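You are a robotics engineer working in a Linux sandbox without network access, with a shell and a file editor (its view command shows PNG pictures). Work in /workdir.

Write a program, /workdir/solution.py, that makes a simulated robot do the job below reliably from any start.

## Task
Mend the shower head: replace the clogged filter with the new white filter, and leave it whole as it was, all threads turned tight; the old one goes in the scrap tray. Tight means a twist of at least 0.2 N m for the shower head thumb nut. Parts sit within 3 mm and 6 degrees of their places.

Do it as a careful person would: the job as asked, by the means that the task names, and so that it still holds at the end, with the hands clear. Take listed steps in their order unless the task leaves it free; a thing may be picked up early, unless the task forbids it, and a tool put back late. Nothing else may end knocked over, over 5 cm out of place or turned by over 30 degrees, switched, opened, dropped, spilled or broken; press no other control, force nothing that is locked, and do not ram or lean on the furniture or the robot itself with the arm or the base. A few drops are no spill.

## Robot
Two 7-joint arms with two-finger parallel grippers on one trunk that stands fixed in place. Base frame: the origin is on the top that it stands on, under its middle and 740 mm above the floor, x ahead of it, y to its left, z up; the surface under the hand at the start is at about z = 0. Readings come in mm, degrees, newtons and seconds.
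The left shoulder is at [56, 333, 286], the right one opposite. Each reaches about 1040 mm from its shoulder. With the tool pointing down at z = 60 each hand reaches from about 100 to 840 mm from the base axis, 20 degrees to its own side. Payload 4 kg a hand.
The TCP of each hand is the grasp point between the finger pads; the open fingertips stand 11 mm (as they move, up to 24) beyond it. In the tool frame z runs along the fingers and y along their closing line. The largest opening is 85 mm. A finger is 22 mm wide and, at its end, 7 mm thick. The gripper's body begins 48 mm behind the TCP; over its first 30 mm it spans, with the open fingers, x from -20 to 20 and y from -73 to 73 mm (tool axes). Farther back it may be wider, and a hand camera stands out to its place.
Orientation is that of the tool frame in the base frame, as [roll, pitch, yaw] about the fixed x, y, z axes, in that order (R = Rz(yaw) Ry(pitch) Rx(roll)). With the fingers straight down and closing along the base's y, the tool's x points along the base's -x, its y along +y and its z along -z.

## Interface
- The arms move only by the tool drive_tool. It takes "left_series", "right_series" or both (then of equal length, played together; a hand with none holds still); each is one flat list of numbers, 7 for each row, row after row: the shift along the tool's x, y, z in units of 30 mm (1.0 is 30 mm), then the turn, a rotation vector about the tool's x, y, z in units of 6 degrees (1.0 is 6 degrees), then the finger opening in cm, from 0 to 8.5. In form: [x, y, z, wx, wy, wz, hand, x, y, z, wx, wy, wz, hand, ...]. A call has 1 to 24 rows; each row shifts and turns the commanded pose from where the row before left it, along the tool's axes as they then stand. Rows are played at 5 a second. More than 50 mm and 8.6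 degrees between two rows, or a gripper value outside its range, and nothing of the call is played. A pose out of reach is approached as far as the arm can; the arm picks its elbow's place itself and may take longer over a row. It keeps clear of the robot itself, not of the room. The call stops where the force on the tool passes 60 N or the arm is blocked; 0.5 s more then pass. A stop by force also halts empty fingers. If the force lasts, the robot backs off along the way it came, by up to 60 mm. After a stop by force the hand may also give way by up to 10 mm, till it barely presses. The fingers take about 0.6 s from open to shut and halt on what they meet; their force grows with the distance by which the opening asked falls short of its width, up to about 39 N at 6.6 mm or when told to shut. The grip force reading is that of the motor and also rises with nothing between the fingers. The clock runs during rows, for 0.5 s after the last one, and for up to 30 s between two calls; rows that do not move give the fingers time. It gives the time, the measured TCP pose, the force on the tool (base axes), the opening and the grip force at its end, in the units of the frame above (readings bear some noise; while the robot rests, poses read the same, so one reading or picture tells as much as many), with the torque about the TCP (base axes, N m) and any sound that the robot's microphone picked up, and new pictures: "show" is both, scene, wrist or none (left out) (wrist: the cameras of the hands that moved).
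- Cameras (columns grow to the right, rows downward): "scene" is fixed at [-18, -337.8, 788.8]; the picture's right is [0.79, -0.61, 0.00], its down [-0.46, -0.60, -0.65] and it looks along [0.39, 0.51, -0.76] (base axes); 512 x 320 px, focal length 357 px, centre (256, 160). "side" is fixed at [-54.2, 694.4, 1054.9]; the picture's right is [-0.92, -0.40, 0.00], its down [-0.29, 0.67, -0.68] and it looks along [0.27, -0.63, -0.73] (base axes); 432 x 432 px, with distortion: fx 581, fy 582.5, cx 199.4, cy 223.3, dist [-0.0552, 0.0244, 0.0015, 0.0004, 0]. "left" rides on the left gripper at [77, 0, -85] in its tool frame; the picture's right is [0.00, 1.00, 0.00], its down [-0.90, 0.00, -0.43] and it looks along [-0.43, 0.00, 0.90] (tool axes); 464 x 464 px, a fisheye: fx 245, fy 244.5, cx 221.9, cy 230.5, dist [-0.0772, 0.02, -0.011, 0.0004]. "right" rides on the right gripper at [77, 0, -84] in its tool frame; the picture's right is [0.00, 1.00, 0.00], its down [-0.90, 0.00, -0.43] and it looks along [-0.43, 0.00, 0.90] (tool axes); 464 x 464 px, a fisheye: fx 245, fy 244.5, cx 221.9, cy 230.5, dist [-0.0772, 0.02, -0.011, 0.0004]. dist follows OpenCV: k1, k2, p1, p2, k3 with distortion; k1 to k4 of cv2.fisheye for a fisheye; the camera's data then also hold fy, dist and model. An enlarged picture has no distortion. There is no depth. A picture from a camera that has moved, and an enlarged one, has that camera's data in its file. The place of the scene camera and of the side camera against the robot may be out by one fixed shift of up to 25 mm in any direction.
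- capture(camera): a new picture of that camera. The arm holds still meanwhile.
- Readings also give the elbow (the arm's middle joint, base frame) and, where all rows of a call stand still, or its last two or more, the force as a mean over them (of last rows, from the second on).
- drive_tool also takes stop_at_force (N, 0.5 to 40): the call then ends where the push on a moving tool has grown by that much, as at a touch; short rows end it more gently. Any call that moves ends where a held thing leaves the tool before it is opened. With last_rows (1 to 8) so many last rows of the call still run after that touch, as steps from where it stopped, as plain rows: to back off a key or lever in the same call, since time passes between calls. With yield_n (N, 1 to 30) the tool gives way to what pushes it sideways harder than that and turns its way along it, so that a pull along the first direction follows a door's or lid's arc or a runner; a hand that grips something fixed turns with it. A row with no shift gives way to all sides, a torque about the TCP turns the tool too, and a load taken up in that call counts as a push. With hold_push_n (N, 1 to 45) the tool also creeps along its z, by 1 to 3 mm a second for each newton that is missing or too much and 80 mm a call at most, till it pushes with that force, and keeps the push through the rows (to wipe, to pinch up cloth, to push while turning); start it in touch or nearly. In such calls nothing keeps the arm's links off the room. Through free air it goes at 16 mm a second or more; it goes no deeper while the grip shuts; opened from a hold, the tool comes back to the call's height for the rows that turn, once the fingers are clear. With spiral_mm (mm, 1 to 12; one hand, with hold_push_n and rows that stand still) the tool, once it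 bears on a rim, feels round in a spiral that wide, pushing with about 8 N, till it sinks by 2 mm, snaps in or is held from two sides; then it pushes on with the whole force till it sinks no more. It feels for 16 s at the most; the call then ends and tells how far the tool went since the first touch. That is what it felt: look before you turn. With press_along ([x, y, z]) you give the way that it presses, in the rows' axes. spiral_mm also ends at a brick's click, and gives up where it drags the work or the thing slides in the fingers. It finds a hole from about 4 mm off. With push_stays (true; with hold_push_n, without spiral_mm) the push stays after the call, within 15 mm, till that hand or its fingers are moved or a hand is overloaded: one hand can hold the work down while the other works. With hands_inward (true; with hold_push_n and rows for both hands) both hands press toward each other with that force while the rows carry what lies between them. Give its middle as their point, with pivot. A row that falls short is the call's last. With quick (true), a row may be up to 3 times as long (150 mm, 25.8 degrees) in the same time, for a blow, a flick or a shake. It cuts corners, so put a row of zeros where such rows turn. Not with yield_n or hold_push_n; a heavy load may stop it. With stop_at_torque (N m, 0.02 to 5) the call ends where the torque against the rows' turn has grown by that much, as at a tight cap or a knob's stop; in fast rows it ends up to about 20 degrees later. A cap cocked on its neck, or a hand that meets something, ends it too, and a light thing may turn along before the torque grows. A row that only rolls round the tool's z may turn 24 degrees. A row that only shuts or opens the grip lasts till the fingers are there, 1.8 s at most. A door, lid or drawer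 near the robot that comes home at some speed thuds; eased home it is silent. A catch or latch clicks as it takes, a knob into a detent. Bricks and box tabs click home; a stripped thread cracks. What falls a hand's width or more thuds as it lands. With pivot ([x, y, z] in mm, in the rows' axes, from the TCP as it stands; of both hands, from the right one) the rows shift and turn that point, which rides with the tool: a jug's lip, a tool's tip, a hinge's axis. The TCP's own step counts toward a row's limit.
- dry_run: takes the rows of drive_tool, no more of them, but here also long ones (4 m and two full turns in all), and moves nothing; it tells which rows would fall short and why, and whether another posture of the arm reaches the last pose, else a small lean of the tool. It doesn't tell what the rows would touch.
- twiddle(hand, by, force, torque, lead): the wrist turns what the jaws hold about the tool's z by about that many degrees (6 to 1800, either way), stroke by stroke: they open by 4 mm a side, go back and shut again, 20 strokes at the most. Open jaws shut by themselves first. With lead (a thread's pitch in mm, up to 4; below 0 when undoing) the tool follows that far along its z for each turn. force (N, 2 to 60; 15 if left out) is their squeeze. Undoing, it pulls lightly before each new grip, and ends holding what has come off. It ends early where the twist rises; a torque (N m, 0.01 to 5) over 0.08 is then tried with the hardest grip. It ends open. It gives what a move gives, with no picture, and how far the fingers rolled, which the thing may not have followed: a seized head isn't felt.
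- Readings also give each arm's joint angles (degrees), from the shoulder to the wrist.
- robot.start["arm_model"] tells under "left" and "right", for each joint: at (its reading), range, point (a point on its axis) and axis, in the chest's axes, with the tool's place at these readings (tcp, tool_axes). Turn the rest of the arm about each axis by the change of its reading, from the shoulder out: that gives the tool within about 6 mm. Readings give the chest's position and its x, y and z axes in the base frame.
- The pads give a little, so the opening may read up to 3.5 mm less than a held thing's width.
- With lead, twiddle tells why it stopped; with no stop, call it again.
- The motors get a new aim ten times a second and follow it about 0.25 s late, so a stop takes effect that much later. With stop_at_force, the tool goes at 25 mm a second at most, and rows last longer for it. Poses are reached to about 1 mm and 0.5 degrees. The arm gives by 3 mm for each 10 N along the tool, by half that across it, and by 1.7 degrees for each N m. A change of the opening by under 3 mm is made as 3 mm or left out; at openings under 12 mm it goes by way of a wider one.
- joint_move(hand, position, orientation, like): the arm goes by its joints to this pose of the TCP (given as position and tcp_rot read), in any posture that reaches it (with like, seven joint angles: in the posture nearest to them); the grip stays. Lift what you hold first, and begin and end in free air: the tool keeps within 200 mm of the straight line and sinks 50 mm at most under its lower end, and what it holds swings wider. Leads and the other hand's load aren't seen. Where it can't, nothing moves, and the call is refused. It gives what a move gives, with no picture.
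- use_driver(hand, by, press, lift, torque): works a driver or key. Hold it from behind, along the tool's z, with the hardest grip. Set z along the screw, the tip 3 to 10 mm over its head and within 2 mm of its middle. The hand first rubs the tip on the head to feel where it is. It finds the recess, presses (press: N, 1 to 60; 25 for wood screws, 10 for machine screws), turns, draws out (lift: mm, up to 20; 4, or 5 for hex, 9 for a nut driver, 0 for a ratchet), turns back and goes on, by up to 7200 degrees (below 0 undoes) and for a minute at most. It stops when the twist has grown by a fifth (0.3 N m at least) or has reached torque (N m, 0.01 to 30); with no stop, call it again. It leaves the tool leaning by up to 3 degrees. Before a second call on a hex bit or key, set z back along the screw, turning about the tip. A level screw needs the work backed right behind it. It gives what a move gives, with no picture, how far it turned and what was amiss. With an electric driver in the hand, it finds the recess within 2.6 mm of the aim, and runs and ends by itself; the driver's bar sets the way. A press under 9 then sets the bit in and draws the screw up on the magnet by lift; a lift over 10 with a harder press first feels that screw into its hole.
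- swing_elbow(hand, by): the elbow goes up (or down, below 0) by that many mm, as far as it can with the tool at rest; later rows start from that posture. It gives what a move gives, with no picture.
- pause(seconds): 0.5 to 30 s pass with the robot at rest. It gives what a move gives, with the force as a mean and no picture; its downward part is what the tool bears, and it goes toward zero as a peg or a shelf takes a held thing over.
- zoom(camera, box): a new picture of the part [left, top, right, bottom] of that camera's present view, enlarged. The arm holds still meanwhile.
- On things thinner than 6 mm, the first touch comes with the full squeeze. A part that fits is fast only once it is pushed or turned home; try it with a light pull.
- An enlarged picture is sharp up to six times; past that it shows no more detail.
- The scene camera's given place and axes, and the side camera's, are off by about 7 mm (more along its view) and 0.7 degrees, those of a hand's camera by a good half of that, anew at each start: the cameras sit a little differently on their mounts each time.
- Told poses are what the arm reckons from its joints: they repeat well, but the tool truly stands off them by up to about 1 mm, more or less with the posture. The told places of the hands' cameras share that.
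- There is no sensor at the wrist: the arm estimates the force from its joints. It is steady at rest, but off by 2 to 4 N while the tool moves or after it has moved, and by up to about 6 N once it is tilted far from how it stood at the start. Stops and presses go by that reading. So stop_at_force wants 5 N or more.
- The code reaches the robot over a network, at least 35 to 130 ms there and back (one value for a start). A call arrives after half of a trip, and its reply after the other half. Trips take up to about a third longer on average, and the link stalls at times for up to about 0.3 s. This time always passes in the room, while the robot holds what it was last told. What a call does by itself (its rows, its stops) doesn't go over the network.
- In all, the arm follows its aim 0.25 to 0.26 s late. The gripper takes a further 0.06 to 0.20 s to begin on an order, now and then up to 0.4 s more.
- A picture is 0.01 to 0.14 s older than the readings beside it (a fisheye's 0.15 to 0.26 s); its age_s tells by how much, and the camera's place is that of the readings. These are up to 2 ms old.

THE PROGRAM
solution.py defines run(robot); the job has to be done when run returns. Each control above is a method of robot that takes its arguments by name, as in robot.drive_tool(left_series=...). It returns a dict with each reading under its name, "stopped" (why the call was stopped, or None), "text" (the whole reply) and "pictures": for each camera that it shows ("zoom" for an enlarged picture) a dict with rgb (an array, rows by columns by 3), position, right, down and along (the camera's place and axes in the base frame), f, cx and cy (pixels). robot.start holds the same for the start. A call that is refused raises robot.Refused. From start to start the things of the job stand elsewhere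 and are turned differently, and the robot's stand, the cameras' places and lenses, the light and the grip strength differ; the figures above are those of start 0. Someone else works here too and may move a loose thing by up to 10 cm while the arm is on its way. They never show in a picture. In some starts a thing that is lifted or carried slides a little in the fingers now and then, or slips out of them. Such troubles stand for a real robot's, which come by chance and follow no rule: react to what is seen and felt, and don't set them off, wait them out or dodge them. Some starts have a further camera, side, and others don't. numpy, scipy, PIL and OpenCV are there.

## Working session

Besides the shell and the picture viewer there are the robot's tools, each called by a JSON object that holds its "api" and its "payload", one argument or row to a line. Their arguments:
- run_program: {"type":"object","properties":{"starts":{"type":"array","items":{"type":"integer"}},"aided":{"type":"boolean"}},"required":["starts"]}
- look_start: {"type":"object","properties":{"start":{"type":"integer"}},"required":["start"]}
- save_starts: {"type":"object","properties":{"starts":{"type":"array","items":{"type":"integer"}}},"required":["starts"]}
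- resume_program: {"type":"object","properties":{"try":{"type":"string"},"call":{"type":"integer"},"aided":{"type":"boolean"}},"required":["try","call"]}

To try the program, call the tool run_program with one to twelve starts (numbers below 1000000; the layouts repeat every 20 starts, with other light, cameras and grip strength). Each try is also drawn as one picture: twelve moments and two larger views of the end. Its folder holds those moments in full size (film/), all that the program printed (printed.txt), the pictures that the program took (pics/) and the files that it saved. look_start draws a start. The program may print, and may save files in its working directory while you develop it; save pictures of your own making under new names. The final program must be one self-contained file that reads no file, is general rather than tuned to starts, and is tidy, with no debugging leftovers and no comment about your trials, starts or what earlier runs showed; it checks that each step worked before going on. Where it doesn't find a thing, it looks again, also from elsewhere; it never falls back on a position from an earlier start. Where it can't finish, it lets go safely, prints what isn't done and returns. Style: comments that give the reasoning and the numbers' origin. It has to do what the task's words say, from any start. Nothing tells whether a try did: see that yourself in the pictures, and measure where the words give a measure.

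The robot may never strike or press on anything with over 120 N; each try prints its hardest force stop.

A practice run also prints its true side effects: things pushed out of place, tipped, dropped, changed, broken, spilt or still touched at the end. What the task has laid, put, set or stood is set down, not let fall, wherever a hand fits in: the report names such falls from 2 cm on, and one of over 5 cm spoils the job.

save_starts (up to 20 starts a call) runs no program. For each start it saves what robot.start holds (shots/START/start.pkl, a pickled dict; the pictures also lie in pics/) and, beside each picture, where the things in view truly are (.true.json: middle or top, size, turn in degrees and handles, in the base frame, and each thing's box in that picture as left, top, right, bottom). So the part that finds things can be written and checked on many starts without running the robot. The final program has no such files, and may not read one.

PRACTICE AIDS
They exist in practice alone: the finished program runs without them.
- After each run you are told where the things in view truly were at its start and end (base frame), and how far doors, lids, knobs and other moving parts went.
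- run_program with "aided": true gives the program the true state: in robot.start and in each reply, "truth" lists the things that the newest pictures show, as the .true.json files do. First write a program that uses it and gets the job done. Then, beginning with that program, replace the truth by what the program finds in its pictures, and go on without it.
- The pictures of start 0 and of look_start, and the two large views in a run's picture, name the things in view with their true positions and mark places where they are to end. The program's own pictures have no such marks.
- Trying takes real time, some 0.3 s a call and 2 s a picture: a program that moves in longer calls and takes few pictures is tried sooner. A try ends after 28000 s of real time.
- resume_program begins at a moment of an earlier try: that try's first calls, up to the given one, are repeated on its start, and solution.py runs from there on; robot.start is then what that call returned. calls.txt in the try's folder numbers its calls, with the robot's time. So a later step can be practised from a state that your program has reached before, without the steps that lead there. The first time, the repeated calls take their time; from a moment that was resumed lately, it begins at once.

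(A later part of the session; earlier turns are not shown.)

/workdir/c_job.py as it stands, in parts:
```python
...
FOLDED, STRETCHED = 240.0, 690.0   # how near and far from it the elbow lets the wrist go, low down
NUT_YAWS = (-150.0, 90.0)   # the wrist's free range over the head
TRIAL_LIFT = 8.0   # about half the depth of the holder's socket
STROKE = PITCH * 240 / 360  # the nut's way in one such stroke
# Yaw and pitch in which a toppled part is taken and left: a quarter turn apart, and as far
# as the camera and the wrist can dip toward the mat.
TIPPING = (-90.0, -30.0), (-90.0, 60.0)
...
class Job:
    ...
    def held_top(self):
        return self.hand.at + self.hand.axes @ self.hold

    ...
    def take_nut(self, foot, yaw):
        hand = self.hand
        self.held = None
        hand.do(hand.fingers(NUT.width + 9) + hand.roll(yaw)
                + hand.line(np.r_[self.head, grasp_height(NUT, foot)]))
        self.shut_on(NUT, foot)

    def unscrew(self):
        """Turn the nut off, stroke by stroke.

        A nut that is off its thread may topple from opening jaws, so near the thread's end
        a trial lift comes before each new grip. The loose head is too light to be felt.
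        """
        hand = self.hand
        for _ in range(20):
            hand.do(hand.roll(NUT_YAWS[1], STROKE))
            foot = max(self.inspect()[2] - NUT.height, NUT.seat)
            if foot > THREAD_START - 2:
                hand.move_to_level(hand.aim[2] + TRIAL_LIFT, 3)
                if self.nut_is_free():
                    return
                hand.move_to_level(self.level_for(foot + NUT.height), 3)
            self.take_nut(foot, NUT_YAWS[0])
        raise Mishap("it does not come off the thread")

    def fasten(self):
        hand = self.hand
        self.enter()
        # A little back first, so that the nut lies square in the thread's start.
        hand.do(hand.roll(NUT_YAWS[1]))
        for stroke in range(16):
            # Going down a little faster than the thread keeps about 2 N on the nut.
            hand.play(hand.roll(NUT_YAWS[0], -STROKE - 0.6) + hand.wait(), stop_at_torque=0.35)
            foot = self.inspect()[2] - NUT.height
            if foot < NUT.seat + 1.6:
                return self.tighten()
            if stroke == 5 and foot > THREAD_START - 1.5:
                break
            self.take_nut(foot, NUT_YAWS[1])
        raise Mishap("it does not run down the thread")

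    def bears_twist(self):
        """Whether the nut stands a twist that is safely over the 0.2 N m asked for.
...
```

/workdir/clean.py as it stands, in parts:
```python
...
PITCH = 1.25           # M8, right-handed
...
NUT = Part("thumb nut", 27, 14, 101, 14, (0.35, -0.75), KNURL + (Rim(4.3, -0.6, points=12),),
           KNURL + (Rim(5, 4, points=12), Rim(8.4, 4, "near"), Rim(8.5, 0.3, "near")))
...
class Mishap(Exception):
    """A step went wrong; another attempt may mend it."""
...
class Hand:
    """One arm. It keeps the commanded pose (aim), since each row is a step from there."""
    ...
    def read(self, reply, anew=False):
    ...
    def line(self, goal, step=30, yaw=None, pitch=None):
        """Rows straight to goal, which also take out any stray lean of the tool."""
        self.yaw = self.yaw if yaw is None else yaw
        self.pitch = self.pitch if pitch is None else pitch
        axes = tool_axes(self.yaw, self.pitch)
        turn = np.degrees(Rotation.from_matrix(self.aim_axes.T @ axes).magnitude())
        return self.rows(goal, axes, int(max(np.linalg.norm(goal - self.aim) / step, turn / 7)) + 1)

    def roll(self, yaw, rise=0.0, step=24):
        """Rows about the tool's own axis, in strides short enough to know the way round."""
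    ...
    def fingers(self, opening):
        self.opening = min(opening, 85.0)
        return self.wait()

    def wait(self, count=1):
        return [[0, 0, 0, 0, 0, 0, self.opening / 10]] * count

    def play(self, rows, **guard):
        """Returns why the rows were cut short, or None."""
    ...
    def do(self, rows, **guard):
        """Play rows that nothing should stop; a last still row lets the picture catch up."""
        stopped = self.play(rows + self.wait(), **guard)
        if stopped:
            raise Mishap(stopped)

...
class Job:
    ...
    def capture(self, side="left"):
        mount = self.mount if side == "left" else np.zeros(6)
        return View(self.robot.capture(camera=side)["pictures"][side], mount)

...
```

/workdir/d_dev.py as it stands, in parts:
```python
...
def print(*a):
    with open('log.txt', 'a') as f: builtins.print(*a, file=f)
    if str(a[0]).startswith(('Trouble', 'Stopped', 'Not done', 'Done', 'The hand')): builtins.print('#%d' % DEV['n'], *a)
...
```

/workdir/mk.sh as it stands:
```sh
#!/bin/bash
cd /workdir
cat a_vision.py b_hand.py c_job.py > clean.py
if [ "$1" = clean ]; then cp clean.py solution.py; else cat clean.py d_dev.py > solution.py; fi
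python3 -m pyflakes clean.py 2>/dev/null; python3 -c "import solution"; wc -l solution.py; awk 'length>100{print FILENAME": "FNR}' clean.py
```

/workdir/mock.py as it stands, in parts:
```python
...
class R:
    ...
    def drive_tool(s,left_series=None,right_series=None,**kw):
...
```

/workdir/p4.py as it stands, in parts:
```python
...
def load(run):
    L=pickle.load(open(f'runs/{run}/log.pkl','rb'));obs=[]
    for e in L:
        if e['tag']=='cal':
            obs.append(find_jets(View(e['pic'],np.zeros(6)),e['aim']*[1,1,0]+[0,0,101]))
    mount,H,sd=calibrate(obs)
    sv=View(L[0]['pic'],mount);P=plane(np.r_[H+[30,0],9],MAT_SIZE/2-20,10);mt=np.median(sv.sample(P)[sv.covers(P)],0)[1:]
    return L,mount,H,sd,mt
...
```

```bash
cd /workdir && cp solution.py final_v1.py && python3 -c "
from PIL import Image
import json
ims=[Image.open(f'runs/024_start1000/pics/{n}_zoom.png').convert('RGB').resize((400,400)) for n in ('038','041','044','056','058','061')]
W=Image.new('RGB',(1200,800))
for k,i in enumerate(ims): W.paste(i,(400*(k%3),400*(k//3)))
W.save('/tmp/s1000.png')
for n in ('038','041','044','056','058','061'): print(n,json.load(open(f'runs/024_start1000/pics/{n}_zoom.json')))
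"
cat > solution.py <<'EOF'
def run(robot):
    print(robot.start["text"])
    print(robot.start.get("truth"))
EOF
```

```text
038 {'position': [535.6, -40.9, 260.1], 'right': [0.0001, -1.0, 0.0006], 'down': [-0.9044, 0.0002, 0.4269], 'along': [-0.4269, -0.0006, -0.9044], 'f': 1360.4, 'cx': 216.3, 'cy': 455.3, 'age_s': 0.212}
041 {'position': [404.7, 108.5, 260.1], 'right': [0.0085, -1.0, 0.0067], 'down': [-0.9013, -0.0047, 0.4331], 'along': [-0.433, -0.0098, -0.9013], 'f': 1570.6, 'cx': 221.1, 'cy': 218.4, 'age_s': 0.215}
044 {'position': [404.3, 108.5, 242.6], 'right': [-0.0006, -1.0, 0.0009], 'down': [-0.9042, 0.0009, 0.427], 'along': [-0.427, -0.0006, -0.9042], 'f': 1417.3, 'cx': 206.8, 'cy': 167.9, 'age_s': 0.194}
056 {'position': [405.4, 108.8, 259.8], 'right': [0.0041, -1.0, 0.003], 'down': [-0.9027, -0.0024, 0.4304], 'along': [-0.4304, -0.0044, -0.9027], 'f': 1567.5, 'cx': 207.7, 'cy': 205.5, 'age_s': 0.187}
058 {'position': [405.5, 107.9, 260.0], 'right': [-0.005, -1.0, 0.0031], 'down': [-0.9029, 0.0058, 0.4298], 'along': [-0.4298, -0.0006, -0.903], 'f': 1567.5, 'cx': 207.7, 'cy': 205.5, 'age_s': 0.205}
061 {'position': [404.2, 108.4, 242.3], 'right': [0.0032, -1.0, 0.0018], 'down': [-0.9027, -0.002, 0.4303], 'along': [-0.4303, -0.0029, -0.9027], 'f': 1397.9, 'cx': 210.3, 'cy': 172.0, 'age_s': 0.197}
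```

View /tmp/s1000.png

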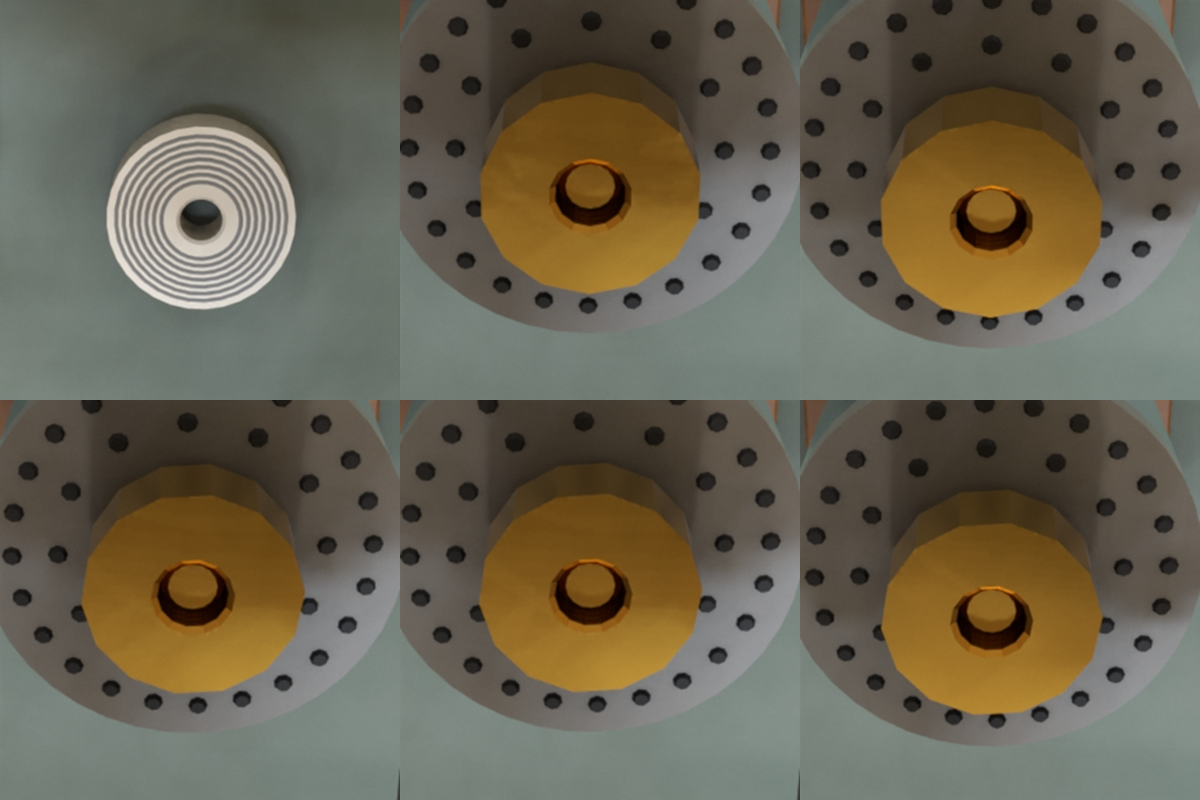

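{"api": "resume_program", "payload": {
  "try": "024_start1000",
  "call": 39
}}

```text
start 1000: the program ran to its end; ended at 55 s after 0 calls; force stops 0; side effects: sh nut is still touched; picture: runs/025_start1000/film.png
truly, at the start (base frame, mm): white filter middle [459.0, -40.0, 15.0], turned -8.0 degrees; spray face middle [330.0, 110.0, 81.0], turned -90.0 degrees; shower head thumb nut middle [330.0, 110.0, 108.0], turned -90.0 degrees; scrap tray top [310.0, -170.0, 13.0], turned -90.0 degrees; shower head body middle [330.0, 110.0, 61.0], turned -90.0 degrees; scrap tray middle [310.0, -170.0, 20.0], turned -90.0 degrees; shower head leaflet middle [637.0, 110.0, 133.0], turned -90.0 degrees; shower head parts board middle [360.0, 110.0, 13.0], turned -90.0 degrees
truly, at the end (base frame, mm): white filter middle [459.0, -40.0, 15.0], turned -8.0 degrees; spray face middle [330.0, 110.0, 81.0], turned -90.0 degrees; shower head thumb nut middle [330.0, 109.0, 108.0], turned -90.0 degrees; scrap tray top [310.0, -170.0, 13.0], turned -90.0 degrees; shower head body middle [330.0, 110.0, 61.0], turned -90.0 degrees; shower head parts board middle [360.0, 110.0, 13.0], turned -90.0 degrees; scrap tray middle [310.0, -170.0, 20.0], turned -90.0 degrees; shower head leaflet middle [637.0, 110.0, 133.0], turned -90.0 degrees
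clock: 54.9
left_position: [328.9, 108.7, 127.0]
left_tcp_rot: [-180.0, -0.2, -0.1]
left_contact_force: [1.3, -1.4, 1.0]
left_mean force: [1.1, -1.36, 1.1]
left_moment: [0.14, 0.1, 0.07]
left_width: 26.9
left_grip_force: 46.2
left_joint angles: [50.0, 20.6, 13.6, 120.5, -7.2, 39.5, -31.6]
left_elbow: [161.1, 219.1, 679.2]
right_position: [450.1, -389.8, 350.3]
right_tcp_rot: [180.0, 0.0, 138.4]
right_contact_force: [-1.4, 1.5, -1.8]
right_mean force: [-1.47, 1.49, -1.78]
right_moment: [-0.14, -0.14, 0.2]
right_width: 85.0
right_grip_force: 0.0
right_joint angles: [-13.6, 11.5, -5.9, 85.6, 1.2, 83.0, 146.1]
right_elbow: [140.1, -355.1, 697.8]
left joints allow a turn about the tool's z of: [290.0, -210.0]
chest position: [0.1, 0.0, 285.7]
chest axes: [[1.0, 0.0, 0.0], [0.0, 1.0, 0.0], [0.0, 0.0, 1.0]]
None
```

{"api": "resume_program", "payload": {
  "try": "024_start1000",
  "call": 40
}}

```text
start 1000: the program ran to its end; ended at 56 s after 0 calls; force stops 1, the hardest at 60 N; side effects: sh nut is still touched; picture: runs/026_start1000/film.png
truly, at the start (base frame, mm): white filter middle [459.0, -40.0, 15.0], turned -8.0 degrees; spray face middle [330.0, 110.0, 81.0], turned -90.0 degrees; shower head thumb nut middle [330.0, 110.0, 108.0], turned -90.0 degrees; scrap tray top [310.0, -170.0, 13.0], turned -90.0 degrees; shower head body middle [330.0, 110.0, 61.0], turned -90.0 degrees; scrap tray middle [310.0, -170.0, 20.0], turned -90.0 degrees; shower head leaflet middle [637.0, 110.0, 133.0], turned -90.0 degrees; shower head parts board middle [360.0, 110.0, 13.0], turned -90.0 degrees
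truly, at the end (base frame, mm): white filter middle [459.0, -40.0, 15.0], turned -8.0 degrees; spray face middle [330.0, 110.0, 81.0], turned -88.0 degrees; shower head thumb nut middle [330.0, 110.0, 108.0], turned -125.0 degrees; scrap tray top [311.0, -170.0, 13.0], turned -90.0 degrees; shower head body middle [330.0, 110.0, 61.0], turned -88.0 degrees; shower head parts board middle [360.0, 110.0, 13.0], turned -90.0 degrees; scrap tray middle [311.0, -170.0, 20.0], turned -90.0 degrees; shower head leaflet middle [637.0, 110.0, 133.0], turned -90.0 degrees
clock: 55.8
left_position: [328.8, 109.0, 125.5]
left_tcp_rot: [-180.0, 0.0, 6.0]
left_contact_force: [0.7, -0.6, -0.4]
left_moment: [0.16, 0.2, -0.08]
left_width: 26.9
left_grip_force: 46.2
left_joint angles: [54.1, 21.2, 19.2, 120.6, -10.8, 39.8, -33.8]
left_elbow: [154.9, 209.0, 676.8]
right_position: [450.1, -389.8, 350.5]
right_tcp_rot: [180.0, 0.0, 138.4]
right_contact_force: [-1.4, 1.5, -1.8]
right_moment: [-0.12, -0.15, 0.19]
right_width: 85.0
right_grip_force: 0.0
right_joint angles: [-13.6, 11.5, -5.9, 85.6, 1.2, 83.0, 146.1]
right_elbow: [139.9, -354.9, 698.0]
left joints allow a turn about the tool's z of: [290.0, -200.0]
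chest position: [0.1, 0.0, 285.7]
chest axes: [[1.0, 0.0, 0.0], [0.0, 1.0, 0.0], [0.0, 0.0, 1.0]]
stops so far: 1, the hardest at 60 N
stopped in row 2 (left hand): the force on the tool passed its limit at 60 N (the readings are from after the stop); the commanded pose is now the measured one
None
```

{"api": "resume_program", "payload": {
  "try": "024_start1000",
  "call": 41
}}

```text
start 1000: the program ran to its end; ended at 58 s after 0 calls; force stops 1, the hardest at 60 N; side effects: none; picture: runs/027_start1000/film.png
truly, at the start (base frame, mm): white filter middle [459.0, -40.0, 15.0], turned -8.0 degrees; spray face middle [330.0, 110.0, 81.0], turned -90.0 degrees; shower head thumb nut middle [330.0, 110.0, 108.0], turned -90.0 degrees; scrap tray top [310.0, -170.0, 13.0], turned -90.0 degrees; shower head body middle [330.0, 110.0, 61.0], turned -90.0 degrees; scrap tray middle [310.0, -170.0, 20.0], turned -90.0 degrees; shower head leaflet middle [637.0, 110.0, 133.0], turned -90.0 degrees; shower head parts board middle [360.0, 110.0, 13.0], turned -90.0 degrees
truly, at the end (base frame, mm): white filter middle [459.0, -40.0, 15.0], turned -8.0 degrees; spray face middle [330.0, 110.0, 81.0], turned -87.0 degrees; shower head thumb nut middle [330.0, 110.0, 108.0], turned -125.0 degrees; scrap tray top [311.0, -170.0, 13.0], turned -90.0 degrees; shower head body middle [330.0, 110.0, 61.0], turned -88.0 degrees; shower head parts board middle [360.0, 110.0, 13.0], turned -90.0 degrees; scrap tray middle [311.0, -170.0, 20.0], turned -90.0 degrees; shower head leaflet middle [637.0, 110.0, 133.0], turned -90.0 degrees
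clock: 57.6
left_position: [328.7, 108.7, 127.4]
left_tcp_rot: [-180.0, 0.0, 6.0]
left_contact_force: [1.3, -0.3, -0.5]
left_mean force: [1.06, -0.23, -1.74]
left_moment: [0.0, 0.04, 0.05]
left_width: 39.4
left_grip_force: 0.2
left_joint angles: [54.3, 21.0, 19.3, 120.4, -10.5, 40.2, -34.1]
left_elbow: [154.1, 209.1, 678.2]
right_position: [450.1, -389.8, 350.3]
right_tcp_rot: [180.0, 0.0, 138.4]
right_contact_force: [-1.5, 1.4, -1.8]
right_mean force: [-1.48, 1.42, -1.8]
right_moment: [-0.11, -0.16, 0.19]
right_width: 85.0
right_grip_force: 0.0
right_joint angles: [-13.6, 11.5, -5.9, 85.6, 1.2, 83.0, 146.1]
right_elbow: [140.1, -355.1, 697.8]
left joints allow a turn about the tool's z of: [290.0, -200.0]
chest position: [0.1, 0.0, 285.7]
chest axes: [[1.0, 0.0, 0.0], [0.0, 1.0, 0.0], [0.0, 0.0, 1.0]]
stops so far: 1, the hardest at 60 N
None
```

```bash
cd /workdir && cat > solution.py <<'EOF'
def show(r):
    t = [(x['name'][-8:], x.get('centre'), x.get('turned', x.get('turn'))) for x in r.get('truth') or [] if 'nut' in x['name'] or 'body' in x['name']]
    print(r['clock'], r['left_position'], r['left_tcp_rot'], 'F', r['left_contact_force'], 'M', r['left_moment'], 'w', r['left_width'], r['stopped'], t)
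def run(robot):
    r = robot.drive_tool(left_series=[0,0,-0.2/30,0,0,-22.5/6,1.4]*4+[0,0,0,0,0,0,1.4], show='wrist')
    show(r)
    print(r['truth'])
EOF
```

```text
(no output)
```

{"api": "resume_program", "payload": {
  "try": "024_start1000",
  "call": 39,
  "aided": true
}}

```text
start 1000: the program ran to its end; ended at 57 s after 1 calls; force stops 0; side effects: sh nut is still touched; picture: runs/028_start1000/film.png
truly, at the start (base frame, mm): white filter middle [459.0, -40.0, 15.0], turned -8.0 degrees; spray face middle [330.0, 110.0, 81.0], turned -90.0 degrees; shower head thumb nut middle [330.0, 110.0, 108.0], turned -90.0 degrees; scrap tray top [310.0, -170.0, 13.0], turned -90.0 degrees; shower head body middle [330.0, 110.0, 61.0], turned -90.0 degrees; scrap tray middle [310.0, -170.0, 20.0], turned -90.0 degrees; shower head leaflet middle [637.0, 110.0, 133.0], turned -90.0 degrees; shower head parts board middle [360.0, 110.0, 13.0], turned -90.0 degrees
truly, at the end (base frame, mm): white filter middle [459.0, -40.0, 15.0], turned -8.0 degrees; spray face middle [330.0, 110.0, 81.0], turned -87.0 degrees; shower head thumb nut middle [329.0, 110.0, 108.0], turned 0.0 degrees; scrap tray top [310.0, -170.0, 13.0], turned -90.0 degrees; shower head body middle [330.0, 110.0, 61.0], turned -87.0 degrees; shower head parts board middle [360.0, 110.0, 13.0], turned -90.0 degrees; scrap tray middle [310.0, -170.0, 20.0], turned -90.0 degrees; shower head leaflet middle [637.0, 110.0, 133.0], turned -90.0 degrees
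56.7 [328.8, 108.2, 127.1] [179.7, 0.0, 90.1] F [2.1, -0.4, -3.9] M [-0.18, -0.05, 0.08] w 26.9 None [('humb nut', [329.0, 110.0, 108.0], None), ('ead body', [330.0, 110.0, 61.0], None)]
[{'name': 'white filter', 'centre': [459.0, -40.0, 15.0], 'size': [40.0, 38.0, 12.0], 'yaw': -8.0, 'tilt': 0, 'foot_top_z': [9.0, 21.0]}, {'name': 'spray face', 'centre': [330.0, 110.0, 81.0], 'size': [56.0, 55.0, 40.0], 'yaw': -87.0, 'tilt': 1, 'foot_top_z': [61.0, 102.0]}, {'name': 'shower head thumb nut', 'centre': [329.0, 110.0, 108.0], 'size': [27.0, 27.0, 14.0], 'yaw': 0.0, 'tilt': 1, 'foot_top_z': [101.0, 116.0]}, {'name': 'scrap tray', 'top': [310.0, -170.0, 13.0], 'size': [94.0, 79.0], 'yaw': -90.0}, {'name': 'shower head body', 'centre': [330.0, 110.0, 61.0], 'size': [56.0, 56.0, 103.0], 'yaw': -87.0, 'tilt': 1, 'foot_top_z': [9.0, 113.0]}, {'name': 'shower head parts board', 'centre': [360.0, 110.0, 13.0], 'size': [780.0, 330.0, 26.0], 'yaw': -90.0, 'tilt': 0, 'foot_top_z': [0.0, 26.0]}, {'name': 'scrap tray', 'centre': [310.0, -170.0, 20.0], 'size': [100.0, 85.0, 22.0], 'yaw': -90.0, 'tilt': 0, 'foot_top_z': [9.0, 31.0]}, {'name': 'shower head leaflet', 'centre': [637.0, 110.0, 133.0], 'size': [420.0, 193.0, 265.0], 'yaw': -90.0, 'tilt': 0, 'foot_top_z': [0.0, 265.0]}]
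```

```bash
cd /workdir && cat > solution.py <<'EOF'
def show(r):
    t = [(x['name'][-4:], x.get('centre'), x.get('yaw'), x.get('foot_top_z')) for x in r.get('truth') or [] if 'nut' in x['name'] or 'body' in x['name']]
    print(r['clock'], r['left_position'], r['left_tcp_rot'][2], 'F', r['left_contact_force'], 'M', r['left_moment'][2], 'w', r['left_width'], r['stopped'], t)
def run(robot):
    for k in range(9):
        show(robot.drive_tool(left_series=[0,0,0,0,0,-2/6,1.4]+[0,0,0,0,0,0,1.4]*2, show='wrist'))
EOF
```

```text
(no output)
```

{"api": "resume_program", "payload": {
  "try": "024_start1000",
  "call": 39,
  "aided": true
}}

```text
start 1000: the program ran to its end; ended at 66 s after 9 calls; force stops 0; side effects: sh nut is still touched; picture: runs/029_start1000/film.png
truly, at the start (base frame, mm): white filter middle [459.0, -40.0, 15.0], turned -8.0 degrees; spray face middle [330.0, 110.0, 81.0], turned -90.0 degrees; shower head thumb nut middle [330.0, 110.0, 108.0], turned -90.0 degrees; scrap tray top [310.0, -170.0, 13.0], turned -90.0 degrees; shower head body middle [330.0, 110.0, 61.0], turned -90.0 degrees; scrap tray middle [310.0, -170.0, 20.0], turned -90.0 degrees; shower head leaflet middle [637.0, 110.0, 133.0], turned -90.0 degrees; shower head parts board middle [360.0, 110.0, 13.0], turned -90.0 degrees
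truly, at the end (base frame, mm): white filter middle [459.0, -40.0, 15.0], turned -8.0 degrees; spray face middle [330.0, 109.0, 82.0], turned -93.0 degrees; shower head thumb nut middle [330.0, 109.0, 109.0], turned -94.0 degrees; scrap tray top [310.0, -170.0, 13.0], turned -90.0 degrees; shower head body middle [330.0, 110.0, 62.0], turned -93.0 degrees; shower head parts board middle [360.0, 110.0, 13.0], turned -90.0 degrees; scrap tray middle [310.0, -170.0, 20.0], turned -90.0 degrees; shower head leaflet middle [637.0, 110.0, 133.0], turned -90.0 degrees
56.1 [328.8, 108.8, 127.0] 1.9 F [1.1, -0.8, 1.2] M 0.1 w 26.9 None [(' nut', [330.0, 110.0, 108.0], -88.0, [101.0, 115.0]), ('body', [330.0, 110.0, 61.0], -88.0, [9.0, 112.0])]
57.3 [328.9, 108.9, 127.0] 3.8 F [0.9, -0.8, 1.3] M 0.0 w 26.9 None [(' nut', [330.0, 110.0, 108.0], -86.0, [101.0, 115.0]), ('body', [330.0, 110.0, 61.0], -86.0, [9.0, 112.0])]
58.5 [328.9, 108.9, 127.0] 5.5 F [0.5, -1.0, 1.2] M -0.05 w 26.9 None [(' nut', [330.0, 110.0, 108.0], -84.0, [101.0, 115.0]), ('body', [330.0, 110.0, 61.0], -86.0, [9.0, 112.0])]
59.7 [328.9, 108.9, 127.0] 7.7 F [1.1, -0.7, 1.0] M -0.08 w 26.9 None [(' nut', [330.0, 110.0, 108.0], -82.0, [101.0, 115.0]), ('body', [330.0, 110.0, 61.0], -87.0, [9.0, 112.0])]
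60.9 [328.9, 109.0, 127.0] 9.7 F [1.2, -0.7, 1.0] M -0.03 w 26.9 None [(' nut', [330.0, 110.0, 108.0], -80.0, [101.0, 115.0]), ('body', [330.0, 110.0, 61.0], -87.0, [9.0, 112.0])]
62.1 [328.9, 109.0, 127.0] 11.7 F [1.6, -0.1, 0.1] M -0.07 w 26.9 None [(' nut', [330.0, 110.0, 108.0], -78.0, [101.0, 115.0]), ('body', [330.0, 110.0, 61.0], -87.0, [9.0, 112.0])]
63.2 [328.9, 109.0, 127.0] 13.8 F [1.7, 0.8, -0.3] M -0.04 w 26.9 None [(' nut', [330.0, 110.0, 108.0], -76.0, [101.0, 115.0]), ('body', [330.0, 110.0, 61.0], -87.0, [9.0, 112.0])]
64.4 [328.9, 109.0, 127.0] 16.0 F [1.2, 0.7, -0.7] M 0.06 w 26.9 None [(' nut', [330.0, 110.0, 108.0], -74.0, [101.0, 115.0]), ('body', [330.0, 110.0, 61.0], -87.0, [9.0, 112.0])]
66.4 [329.2, 108.4, 126.9] 18.0 F [0.6, 0.8, -0.1] M -0.03 w 25.0 None [(' nut', [330.0, 109.0, 109.0], -94.0, [102.0, 116.0]), ('body', [330.0, 110.0, 62.0], -93.0, [10.0, 113.0])]
```

{"api": "resume_program", "payload": {
  "try": "024_start1000",
  "call": 40,
  "aided": true
}}

```text
start 1000: the program ran to its end; ended at 67 s after 9 calls; force stops 1, the hardest at 60 N; side effects: sh nut is still touched; picture: runs/030_start1000/film.png
truly, at the start (base frame, mm): white filter middle [459.0, -40.0, 15.0], turned -8.0 degrees; spray face middle [330.0, 110.0, 81.0], turned -90.0 degrees; shower head thumb nut middle [330.0, 110.0, 108.0], turned -90.0 degrees; scrap tray top [310.0, -170.0, 13.0], turned -90.0 degrees; shower head body middle [330.0, 110.0, 61.0], turned -90.0 degrees; scrap tray middle [310.0, -170.0, 20.0], turned -90.0 degrees; shower head leaflet middle [637.0, 110.0, 133.0], turned -90.0 degrees; shower head parts board middle [360.0, 110.0, 13.0], turned -90.0 degrees
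truly, at the end (base frame, mm): white filter middle [459.0, -40.0, 15.0], turned -8.0 degrees; spray face middle [330.0, 110.0, 82.0], turned -86.0 degrees; shower head thumb nut middle [330.0, 110.0, 109.0], turned -123.0 degrees; scrap tray top [311.0, -170.0, 13.0], turned -90.0 degrees; shower head body middle [330.0, 110.0, 62.0], turned -87.0 degrees; shower head parts board middle [360.0, 110.0, 13.0], turned -90.0 degrees; shower head leaflet middle [637.0, 110.0, 133.0], turned -90.0 degrees; scrap tray middle [311.0, -170.0, 20.0], turned -90.0 degrees
57.0 [328.8, 108.7, 126.7] 7.6 F [1.4, -0.2, -0.6] M -0.1 w 26.9 None [(' nut', [330.0, 110.0, 109.0], -123.0, [102.0, 116.0]), ('body', [330.0, 110.0, 62.0], -86.0, [10.0, 113.0])]
58.2 [328.9, 108.7, 126.6] 9.3 F [1.1, 0.0, -0.8] M -0.32 w 26.9 None [(' nut', [330.0, 110.0, 109.0], -123.0, [102.0, 116.0]), ('body', [330.0, 110.0, 62.0], -86.0, [10.0, 113.0])]
59.4 [328.8, 108.6, 126.5] 11.3 F [0.7, 0.0, -0.8] M -0.4 w 26.9 None [(' nut', [330.0, 110.0, 109.0], -123.0, [102.0, 116.0]), ('body', [330.0, 110.0, 62.0], -86.0, [10.0, 113.0])]
61.3 [328.7, 108.7, 126.5] 13.4 F [0.7, 0.2, -1.2] M -0.19 w 26.9 None [(' nut', [330.0, 110.0, 109.0], -123.0, [102.0, 116.0]), ('body', [330.0, 110.0, 62.0], -86.0, [10.0, 113.0])]
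62.5 [329.2, 108.9, 126.5] 15.5 F [1.1, 0.1, -0.5] M -0.21 w 26.9 None [(' nut', [330.0, 110.0, 109.0], -122.0, [102.0, 116.0]), ('body', [330.0, 110.0, 62.0], -86.0, [10.0, 113.0])]
63.7 [329.0, 108.9, 126.6] 17.6 F [1.2, -0.4, 0.0] M -0.16 w 26.9 None [(' nut', [330.0, 110.0, 109.0], -122.0, [102.0, 116.0]), ('body', [330.0, 110.0, 62.0], -86.0, [10.0, 113.0])]
64.9 [329.0, 108.9, 126.6] 19.8 F [1.3, 0.0, 1.0] M -0.06 w 26.9 None [(' nut', [330.0, 110.0, 109.0], -122.0, [102.0, 116.0]), ('body', [330.0, 110.0, 62.0], -86.0, [10.0, 113.0])]
66.1 [329.0, 109.0, 126.6] 21.6 F [1.3, 0.2, 0.7] M -0.11 w 26.5 None [(' nut', [330.0, 110.0, 109.0], -122.0, [102.0, 116.0]), ('body', [330.0, 110.0, 62.0], -87.0, [10.0, 113.0])]
67.3 [329.0, 109.0, 126.6] 24.1 F [0.6, 0.5, 0.0] M -0.1 w 26.5 None [(' nut', [330.0, 110.0, 109.0], -123.0, [102.0, 116.0]), ('body', [330.0, 110.0, 62.0], -87.0, [10.0, 113.0])]
```

```bash
cd /workdir && cp final_v1.py solution.py && cat >> solution.py <<'EOF'


import time
def run(robot):
    class R:
        start = dict(robot.start)
        def __getattr__(s, n): return getattr(robot, n)
    r = R()
    r.start['pictures'] = robot.capture(camera='left')['pictures']
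    hand = Hand(r, 'left'); hand.opening = 14
    home = hand.at.copy()
    rng = np.random.default_rng(0)
    def nut():
        t = robot.capture(camera='left')['truth']
        n = [x for x in t if 'nut' in x['name']][0]; b = [x for x in t if 'body' in x['name']][0]
        return n['yaw'], b['yaw'], n['foot_top_z'][0]
    for k in range(70):
        off = 0 if k % 2 == 0 else 22.5
        hand.play(hand.fingers(36) + hand.wait())
        y, b, z = nut()
        yaw = ((y + 90 + off + 22.5) % 45) - 22.5
        hand.play(hand.roll(yaw) + hand.line(home) + hand.wait())
        s0 = hand.play(hand.fingers(14) + hand.wait()); w0 = hand.width
        time.sleep(rng.uniform(0, 0.1))
        s1 = hand.play(hand.roll(yaw + 90, 0.8) + hand.wait()); w1 = hand.width
        y1, b1, z1 = nut()
        back = ((y1 + 93 + 90) % 360) - 90
        s2 = hand.play(hand.roll(hand.yaw - back, -0.8, step=12) + hand.wait())
        print(k, 'corner' if off == 0 else 'flat', y, w0, w1, 'turned', (y1 - y + 90) % 360 - 90, z1, *[s[:60] for s in (s0, s1, s2) if s])
EOF
```

```text
(no output)
```

{"api": "resume_program", "payload": {
  "try": "024_start1000",
  "call": 39,
  "aided": true
}}

```text
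start 1000: the program ran to its end; ended at 676 s after 491 calls; force stops 0; side effects: sh nut is still touched; picture: runs/031_start1000/film.png
truly, at the start (base frame, mm): white filter middle [459.0, -40.0, 15.0], turned -8.0 degrees; spray face middle [330.0, 110.0, 81.0], turned -90.0 degrees; shower head thumb nut middle [330.0, 110.0, 108.0], turned -90.0 degrees; scrap tray top [310.0, -170.0, 13.0], turned -90.0 degrees; shower head body middle [330.0, 110.0, 61.0], turned -90.0 degrees; scrap tray middle [310.0, -170.0, 20.0], turned -90.0 degrees; shower head leaflet middle [637.0, 110.0, 133.0], turned -90.0 degrees; shower head parts board middle [360.0, 110.0, 13.0], turned -90.0 degrees
truly, at the end (base frame, mm): white filter middle [458.0, -40.0, 15.0], turned -8.0 degrees; spray face middle [329.0, 109.0, 81.0], turned -152.0 degrees; shower head thumb nut middle [329.0, 109.0, 108.0], turned -93.0 degrees; scrap tray top [309.0, -170.0, 13.0], turned -90.0 degrees; shower head body middle [329.0, 109.0, 61.0], turned -94.0 degrees; shower head parts board middle [359.0, 110.0, 13.0], turned -90.0 degrees; scrap tray middle [309.0, -170.0, 20.0], turned -90.0 degrees; shower head leaflet middle [637.0, 110.0, 133.0], turned -90.0 degrees

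12 corner -91.0 26.9 26.9 turned 90.0 101.0
13 flat -90.0 25.0 25.0 turned 90.0 101.0
14 corner -92.0 26.9 26.9 turned 90.0 101.0
15 flat -115.0 25.0 25.4 turned 89.0 101.0
16 corner -91.0 26.9 25.4 turned 114.0 101.0
17 flat -92.0 25.0 25.0 turned 90.0 101.0
18 corner -92.0 26.9 26.9 turned 90.0 101.0
19 flat -93.0 25.0 25.0 turned 91.0 101.0
20 corner -91.0 26.9 26.9 turned 90.0 101.0
21 flat -112.0 25.0 25.4 turned 89.0 101.0
22 corner -91.0 26.9 26.9 turned 89.0 101.0
23 flat -89.0 25.0 25.0 turned 90.0 101.0
24 corner -92.0 26.9 25.4 turned 114.0 103.0
25 flat -91.0 25.0 25.0 turned 90.0 101.0
26 corner -92.0 26.9 26.9 turned 90.0 101.0
27 flat -93.0 25.0 25.0 turned 90.0 101.0
28 corner -90.0 26.9 26.9 turned 89.0 101.0
29 flat -92.0 25.0 25.0 turned 90.0 101.0
30 corner -92.0 26.9 26.9 turned 90.0 101.0
31 flat -92.0 25.0 25.0 turned 90.0 101.0
32 corner -92.0 26.9 26.9 turned 90.0 101.0
33 flat -92.0 25.0 25.0 turned 90.0 101.0
34 corner -92.0 26.9 26.9 turned 90.0 101.0
35 flat -117.0 25.0 25.4 turned 88.0 101.0
36 corner -91.0 26.9 26.9 turned 90.0 101.0
37 flat -93.0 25.0 25.0 turned 91.0 101.0
38 corner -93.0 26.9 26.9 turned 90.0 101.0
39 flat -92.0 25.0 25.0 turned 90.0 101.0
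40 corner -92.0 26.9 26.9 turned 90.0 101.0
41 flat -93.0 25.0 25.0 turned 90.0 102.0
42 corner -92.0 26.9 26.9 turned 90.0 101.0
43 flat -92.0 25.0 25.0 turned 90.0 101.0
44 corner -91.0 26.9 26.9 turned 90.0 101.0
45 flat -92.0 25.0 25.0 turned 90.0 101.0
46 corner -92.0 26.9 26.9 turned 90.0 101.0
47 flat -92.0 25.0 25.0 turned 90.0 101.0
48 corner -92.0 26.9 26.9 turned 90.0 102.0
49 flat -92.0 25.0 25.0 turned 90.0 101.0
50 corner -92.0 26.9 26.9 turned 89.0 101.0
51 flat -92.0 25.0 25.0 turned 90.0 101.0
52 corner -92.0 26.9 26.9 turned 90.0 101.0
53 flat -92.0 25.0 25.0 turned 90.0 101.0
54 corner -92.0 26.9 26.9 turned 90.0 101.0
55 flat -92.0 25.4 25.0 turned 90.0 102.0
56 corner -92.0 26.9 26.9 turned 90.0 101.0
57 flat -92.0 25.4 25.0 turned 90.0 101.0
58 corner -92.0 26.9 26.9 turned 90.0 101.0
59 flat -92.0 25.0 25.0 turned 90.0 101.0
60 corner -93.0 26.9 26.9 turned 91.0 101.0
61 flat -93.0 25.4 25.0 turned 90.0 101.0
62 corner -91.0 26.9 26.9 turned 90.0 101.0
63 flat -92.0 25.4 25.0 turned 90.0 101.0
64 corner -92.0 26.9 26.9 turned 90.0 101.0
65 flat -93.0 25.4 25.0 turned 90.0 101.0
66 corner -93.0 26.9 26.9 turned 91.0 101.0
67 flat -93.0 25.4 25.4 turned 90.0 101.0
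68 corner -92.0 26.9 26.9 turned 90.0 101.0
69 flat -93.0 25.4 25.4 turned 90.0 101.0
```

```bash
cd /workdir && head -14 runs/031_start1000/printed.txt; python3 - <<'EOF'
import glob,re,collections
for f in sorted(glob.glob('runs/023_*/log.txt')):
    sec=None;out=collections.defaultdict(list)
    for l in open(f):
        if l.startswith('====='): sec=l[6:].split(' call')[0]
        m=re.search(r'(\w+)>shut_on .* w ([\d.]+)',l)
        if m and 'nut' in sec: out[sec[:4]].append(m[1][0]+m[2])
    print(f[5:19],' | '.join(' '.join(v) for v in out.values()))
EOF
```

```text
0 corner -90.0 26.9 26.9 turned 90.0 101.0
1 flat -92.0 25.0 25.0 turned 90.0 101.0
2 corner -92.0 26.9 26.9 turned 90.0 101.0
3 flat -123.0 25.0 25.4 turned 89.0 101.0
4 corner -92.0 26.9 26.9 turned 90.0 101.0
5 flat -92.0 25.0 25.0 turned 90.0 101.0
6 corner -92.0 26.9 26.9 turned 90.0 101.0
7 flat -122.0 25.0 25.0 turned 0.0 103.0
8 corner -121.0 26.9 26.9 turned 2.0 101.0
9 flat -120.0 25.0 25.0 turned 1.0 103.0
10 corner -120.0 26.9 25.7 turned 16.0 102.0
11 flat -96.0 25.4 25.0 turned 90.0 101.0
12 corner -91.0 26.9 26.9 turned 90.0 101.0
13 flat -90.0 25.0 25.0 turned 90.0 101.0
023_start44/lo f26.8 t26.4 t26.8 t26.8 t26.8 t26.8 t25.2 t26.4 t26.8 t26.8 | f26.8 t26.8 t26.8 t25.2 t26.8 t26.8 t25.2 t26.8 t25.2 t26.8
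023_start56/lo f26.8 t26.0 t26.8 t26.8 t26.0 t26.8 t26.8 t26.0 t26.8 t26.8 | f26.8 t26.8 t26.8 t24.8 t26.8 t26.8 t25.2 t26.8 t25.2 t26.4 t26.8
023_start57/lo f26.9 t25.9 t26.9 t26.9 t25.2 t26.9 t26.9 t25.9 t26.9 t26.9 | f26.9 t26.9 t26.9 t25.2 t26.9 t26.9 t25.2 t26.9 t26.9 t26.9
023_start58/lo f26.9 t24.8 t26.5 t26.9 t26.5 t26.9 t26.9 t26.9 t26.9 t26.9 t25.2 | f24.8 t26.9 t26.9 t25.2 t26.9 t26.9 t25.2 t26.9 t26.9 t24.8
023_start59/lo f26.8 t26.4 t26.4 t26.4 t26.4 t26.4 t26.4 t26.4 t26.8 t26.4 t26.8 | f26.4 t24.9 t26.4 t26.8 t26.4 t26.8 t26.8 t25.3 t24.9 t25.3
023_start60/lo f26.9 t25.9 t26.2 t26.9 t26.9 t25.2 t26.2 t26.9 t25.2 t26.2 | f26.2 f24.8 t26.9 t26.9 t25.2 t26.2 t26.9 t25.2 t26.9 t26.2 t25.5
023_start61/lo f26.8 t25.9 t26.5 t26.8 t26.8 t25.2 t26.8 t26.8 t25.2 t26.8 | f26.5 t24.8 t26.8 t26.8 t25.2 t26.8 t26.8 t25.2 t24.8 t25.9
023_start62/lo f26.8 t26.0 t26.8 t26.4 t26.4 t26.8 t24.8 t26.8 t26.8 t25.2 | f24.8 t26.8 t26.8 t26.8 t26.8 t25.2 t26.8 t26.8 t25.2 t24.8 t26.0
023_start63/lo f26.9 t25.2 t26.9 t26.4 t26.4 t26.9 t26.9 t26.4 t26.4 t26.9 t26.9 | f26.9 t26.9 t26.9 t24.8 t26.9 t26.9 t25.2 t24.8 t26.9
023_start64/lo f26.7 t25.2 t26.7 t26.4 t26.7 t26.4 t26.4 t26.4 t26.7 t26.7 t26.7 | f26.4 t26.7 t26.7 t24.9 t26.7 t26.7 t25.2 t26.7 t24.9 t25.2
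023_start65/lo f26.8 t25.2 t26.8 t26.4 t26.4 t26.8 t26.8 t26.0 t26.8 t26.8 | f26.8 f26.8 t26.8 t26.8 t25.2 t26.8 t26.8 t25.2 t24.8 t26.8
023_start66/lo f26.8 t26.0 t26.8 t26.8 t25.5 t26.5 t26.8 t25.2 t26.8 t26.8 | f26.8 t26.5 t25.5 t26.8 t26.8 t25.2 t26.8 t26.8 t26.8 t25.2
```

```bash
cd /workdir && cp c_job.py c_job_v1.py && python3 - <<'EOF'
s=open('c_job.py').read()
def rep(a,b):
    global s
    assert s.count(a)==1,a
    s=s.replace(a,b)
rep('''NUT_YAWS = (-150.0, 90.0)   # the wrist's free range over the head
TRIAL_LIFT = 8.0   # about half the depth of the holder's socket
STROKE = PITCH * 240 / 360  # the nut's way in one such stroke
''','''TRIAL_LIFT = 8.0   # about half the depth of the holder's socket
NUT_YAWS = (-135.0, 90.0)   # five of the nut's eight flats; the wrist is free that far
STROKE = PITCH * 225 / 360  # the nut's way in one such stroke
''')
rep('''    def unscrew(self):
''','''    def leave_corners(self):
        """A nut that is gripped on its corners may snap round, so shift by half a flat."""
        hand = self.hand
        if hand.width > NUT.width - 1:   # across its flats it is 2 mm narrower
            self.take_nut(self.held_top()[2] - NUT.height, hand.yaw - np.copysign(22.5, hand.yaw))

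    def unscrew(self):
''')
rep('''        for _ in range(20):
            hand.do(hand.roll(NUT_YAWS[1], STROKE))
''','''        for _ in range(20):
            self.leave_corners()
            hand.do(hand.roll(NUT_YAWS[1], STROKE))
''')
rep('''            self.take_nut(foot, NUT_YAWS[1])
        raise Mishap("it does not run down the thread")
''','''            self.take_nut(foot, NUT_YAWS[1])
            self.leave_corners()
        raise Mishap("it does not run down the thread")
''')
open('c_job.py','w').write(s)
EOF
grep -n "NUT_YAWS\|vanes" c_job.py; ./mk.sh; python3 - <<'EOF'
from PIL import Image
import glob
fs=sorted(glob.glob('/workdir/runs/024_start1001/pics/*_zoom.png'))
sel=fs[28:40]
W=Image.new('RGB',(1200,900))
for k,f in enumerate(sel): W.paste(Image.open(f).convert('RGB').resize((300,300)),(300*(k%4),300*(k//4)))
W.save('/tmp/w.png')
EOF
```

```text
10:NUT_YAWS = (-135.0, 90.0)   # five of the nut's eight flats; the wrist is free that far
343:            # Turns of 30 degrees keep the wheel's vanes and the nut's flats as they were.
587:            hand.do(hand.roll(NUT_YAWS[1], STROKE))
594:            self.take_nut(foot, NUT_YAWS[0])
601:        hand.do(hand.roll(NUT_YAWS[1]))
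604:            hand.play(hand.roll(NUT_YAWS[0], -STROKE - 0.6) + hand.wait(), stop_at_torque=0.35)
610:            self.take_nut(foot, NUT_YAWS[1])
1290 solution.py
```

View /tmp/w.png

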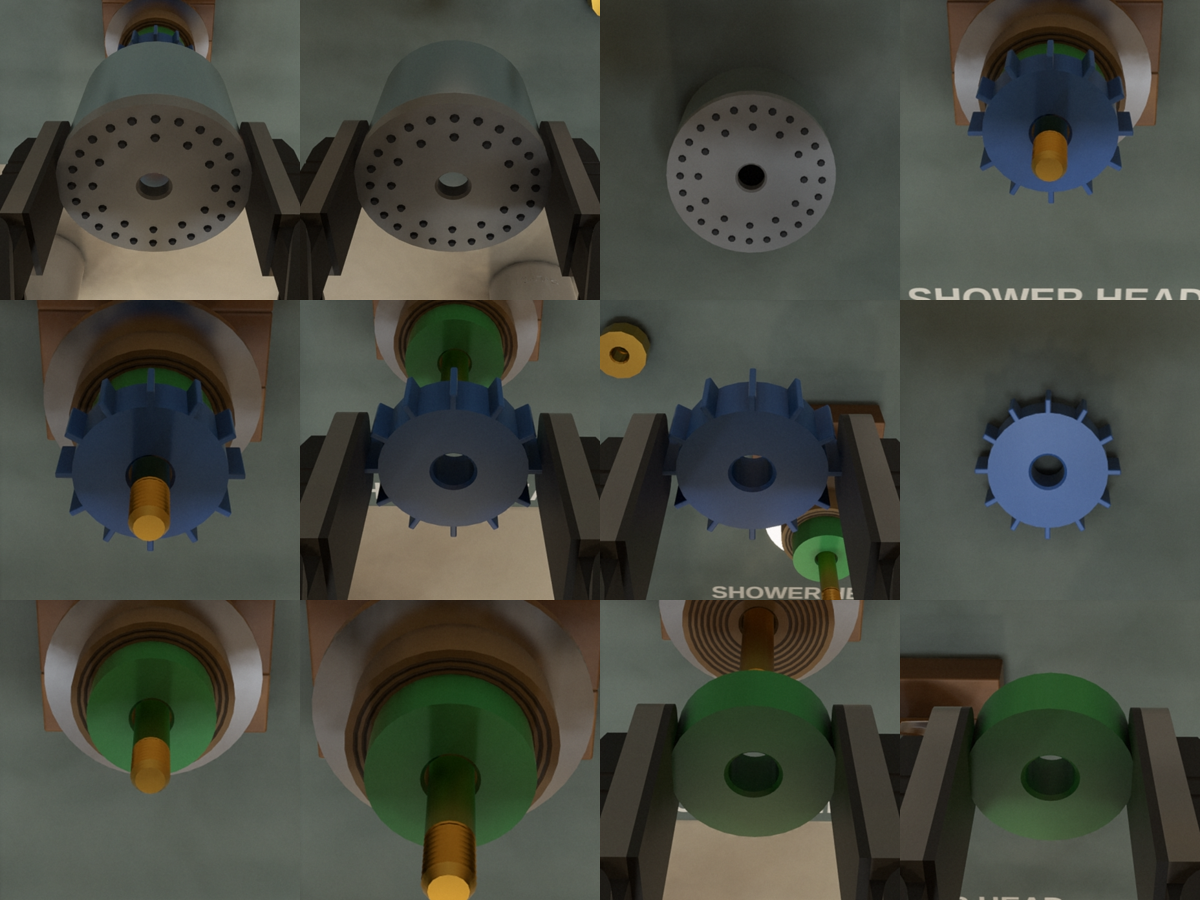

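```bash
cd /workdir && sed -i "s/# Turns of 30 degrees keep the wheel's vanes and the nut's flats as they were\./# Turns of 30 degrees keep the jaws on two of the wheel's twelve vanes./" c_job.py && ./mk.sh && python3 mock.py 2>&1 | tail -3
```

```text
1290 solution.py
19 [330. 260.] t 712 calls 353 pics 110 [array([ 70., 105.]), array([120.,  35.]), array([ 50., 185.]), array([120., 235.])] 
Done: the white filter is in, the nut is tight and the clogged filter is in the tray.
3 [330. 160.] t 711 calls 353 pics 110 [array([65., 95.]), array([115., 165.]), array([105.,  25.]), array([ 65., 255.])] 
```

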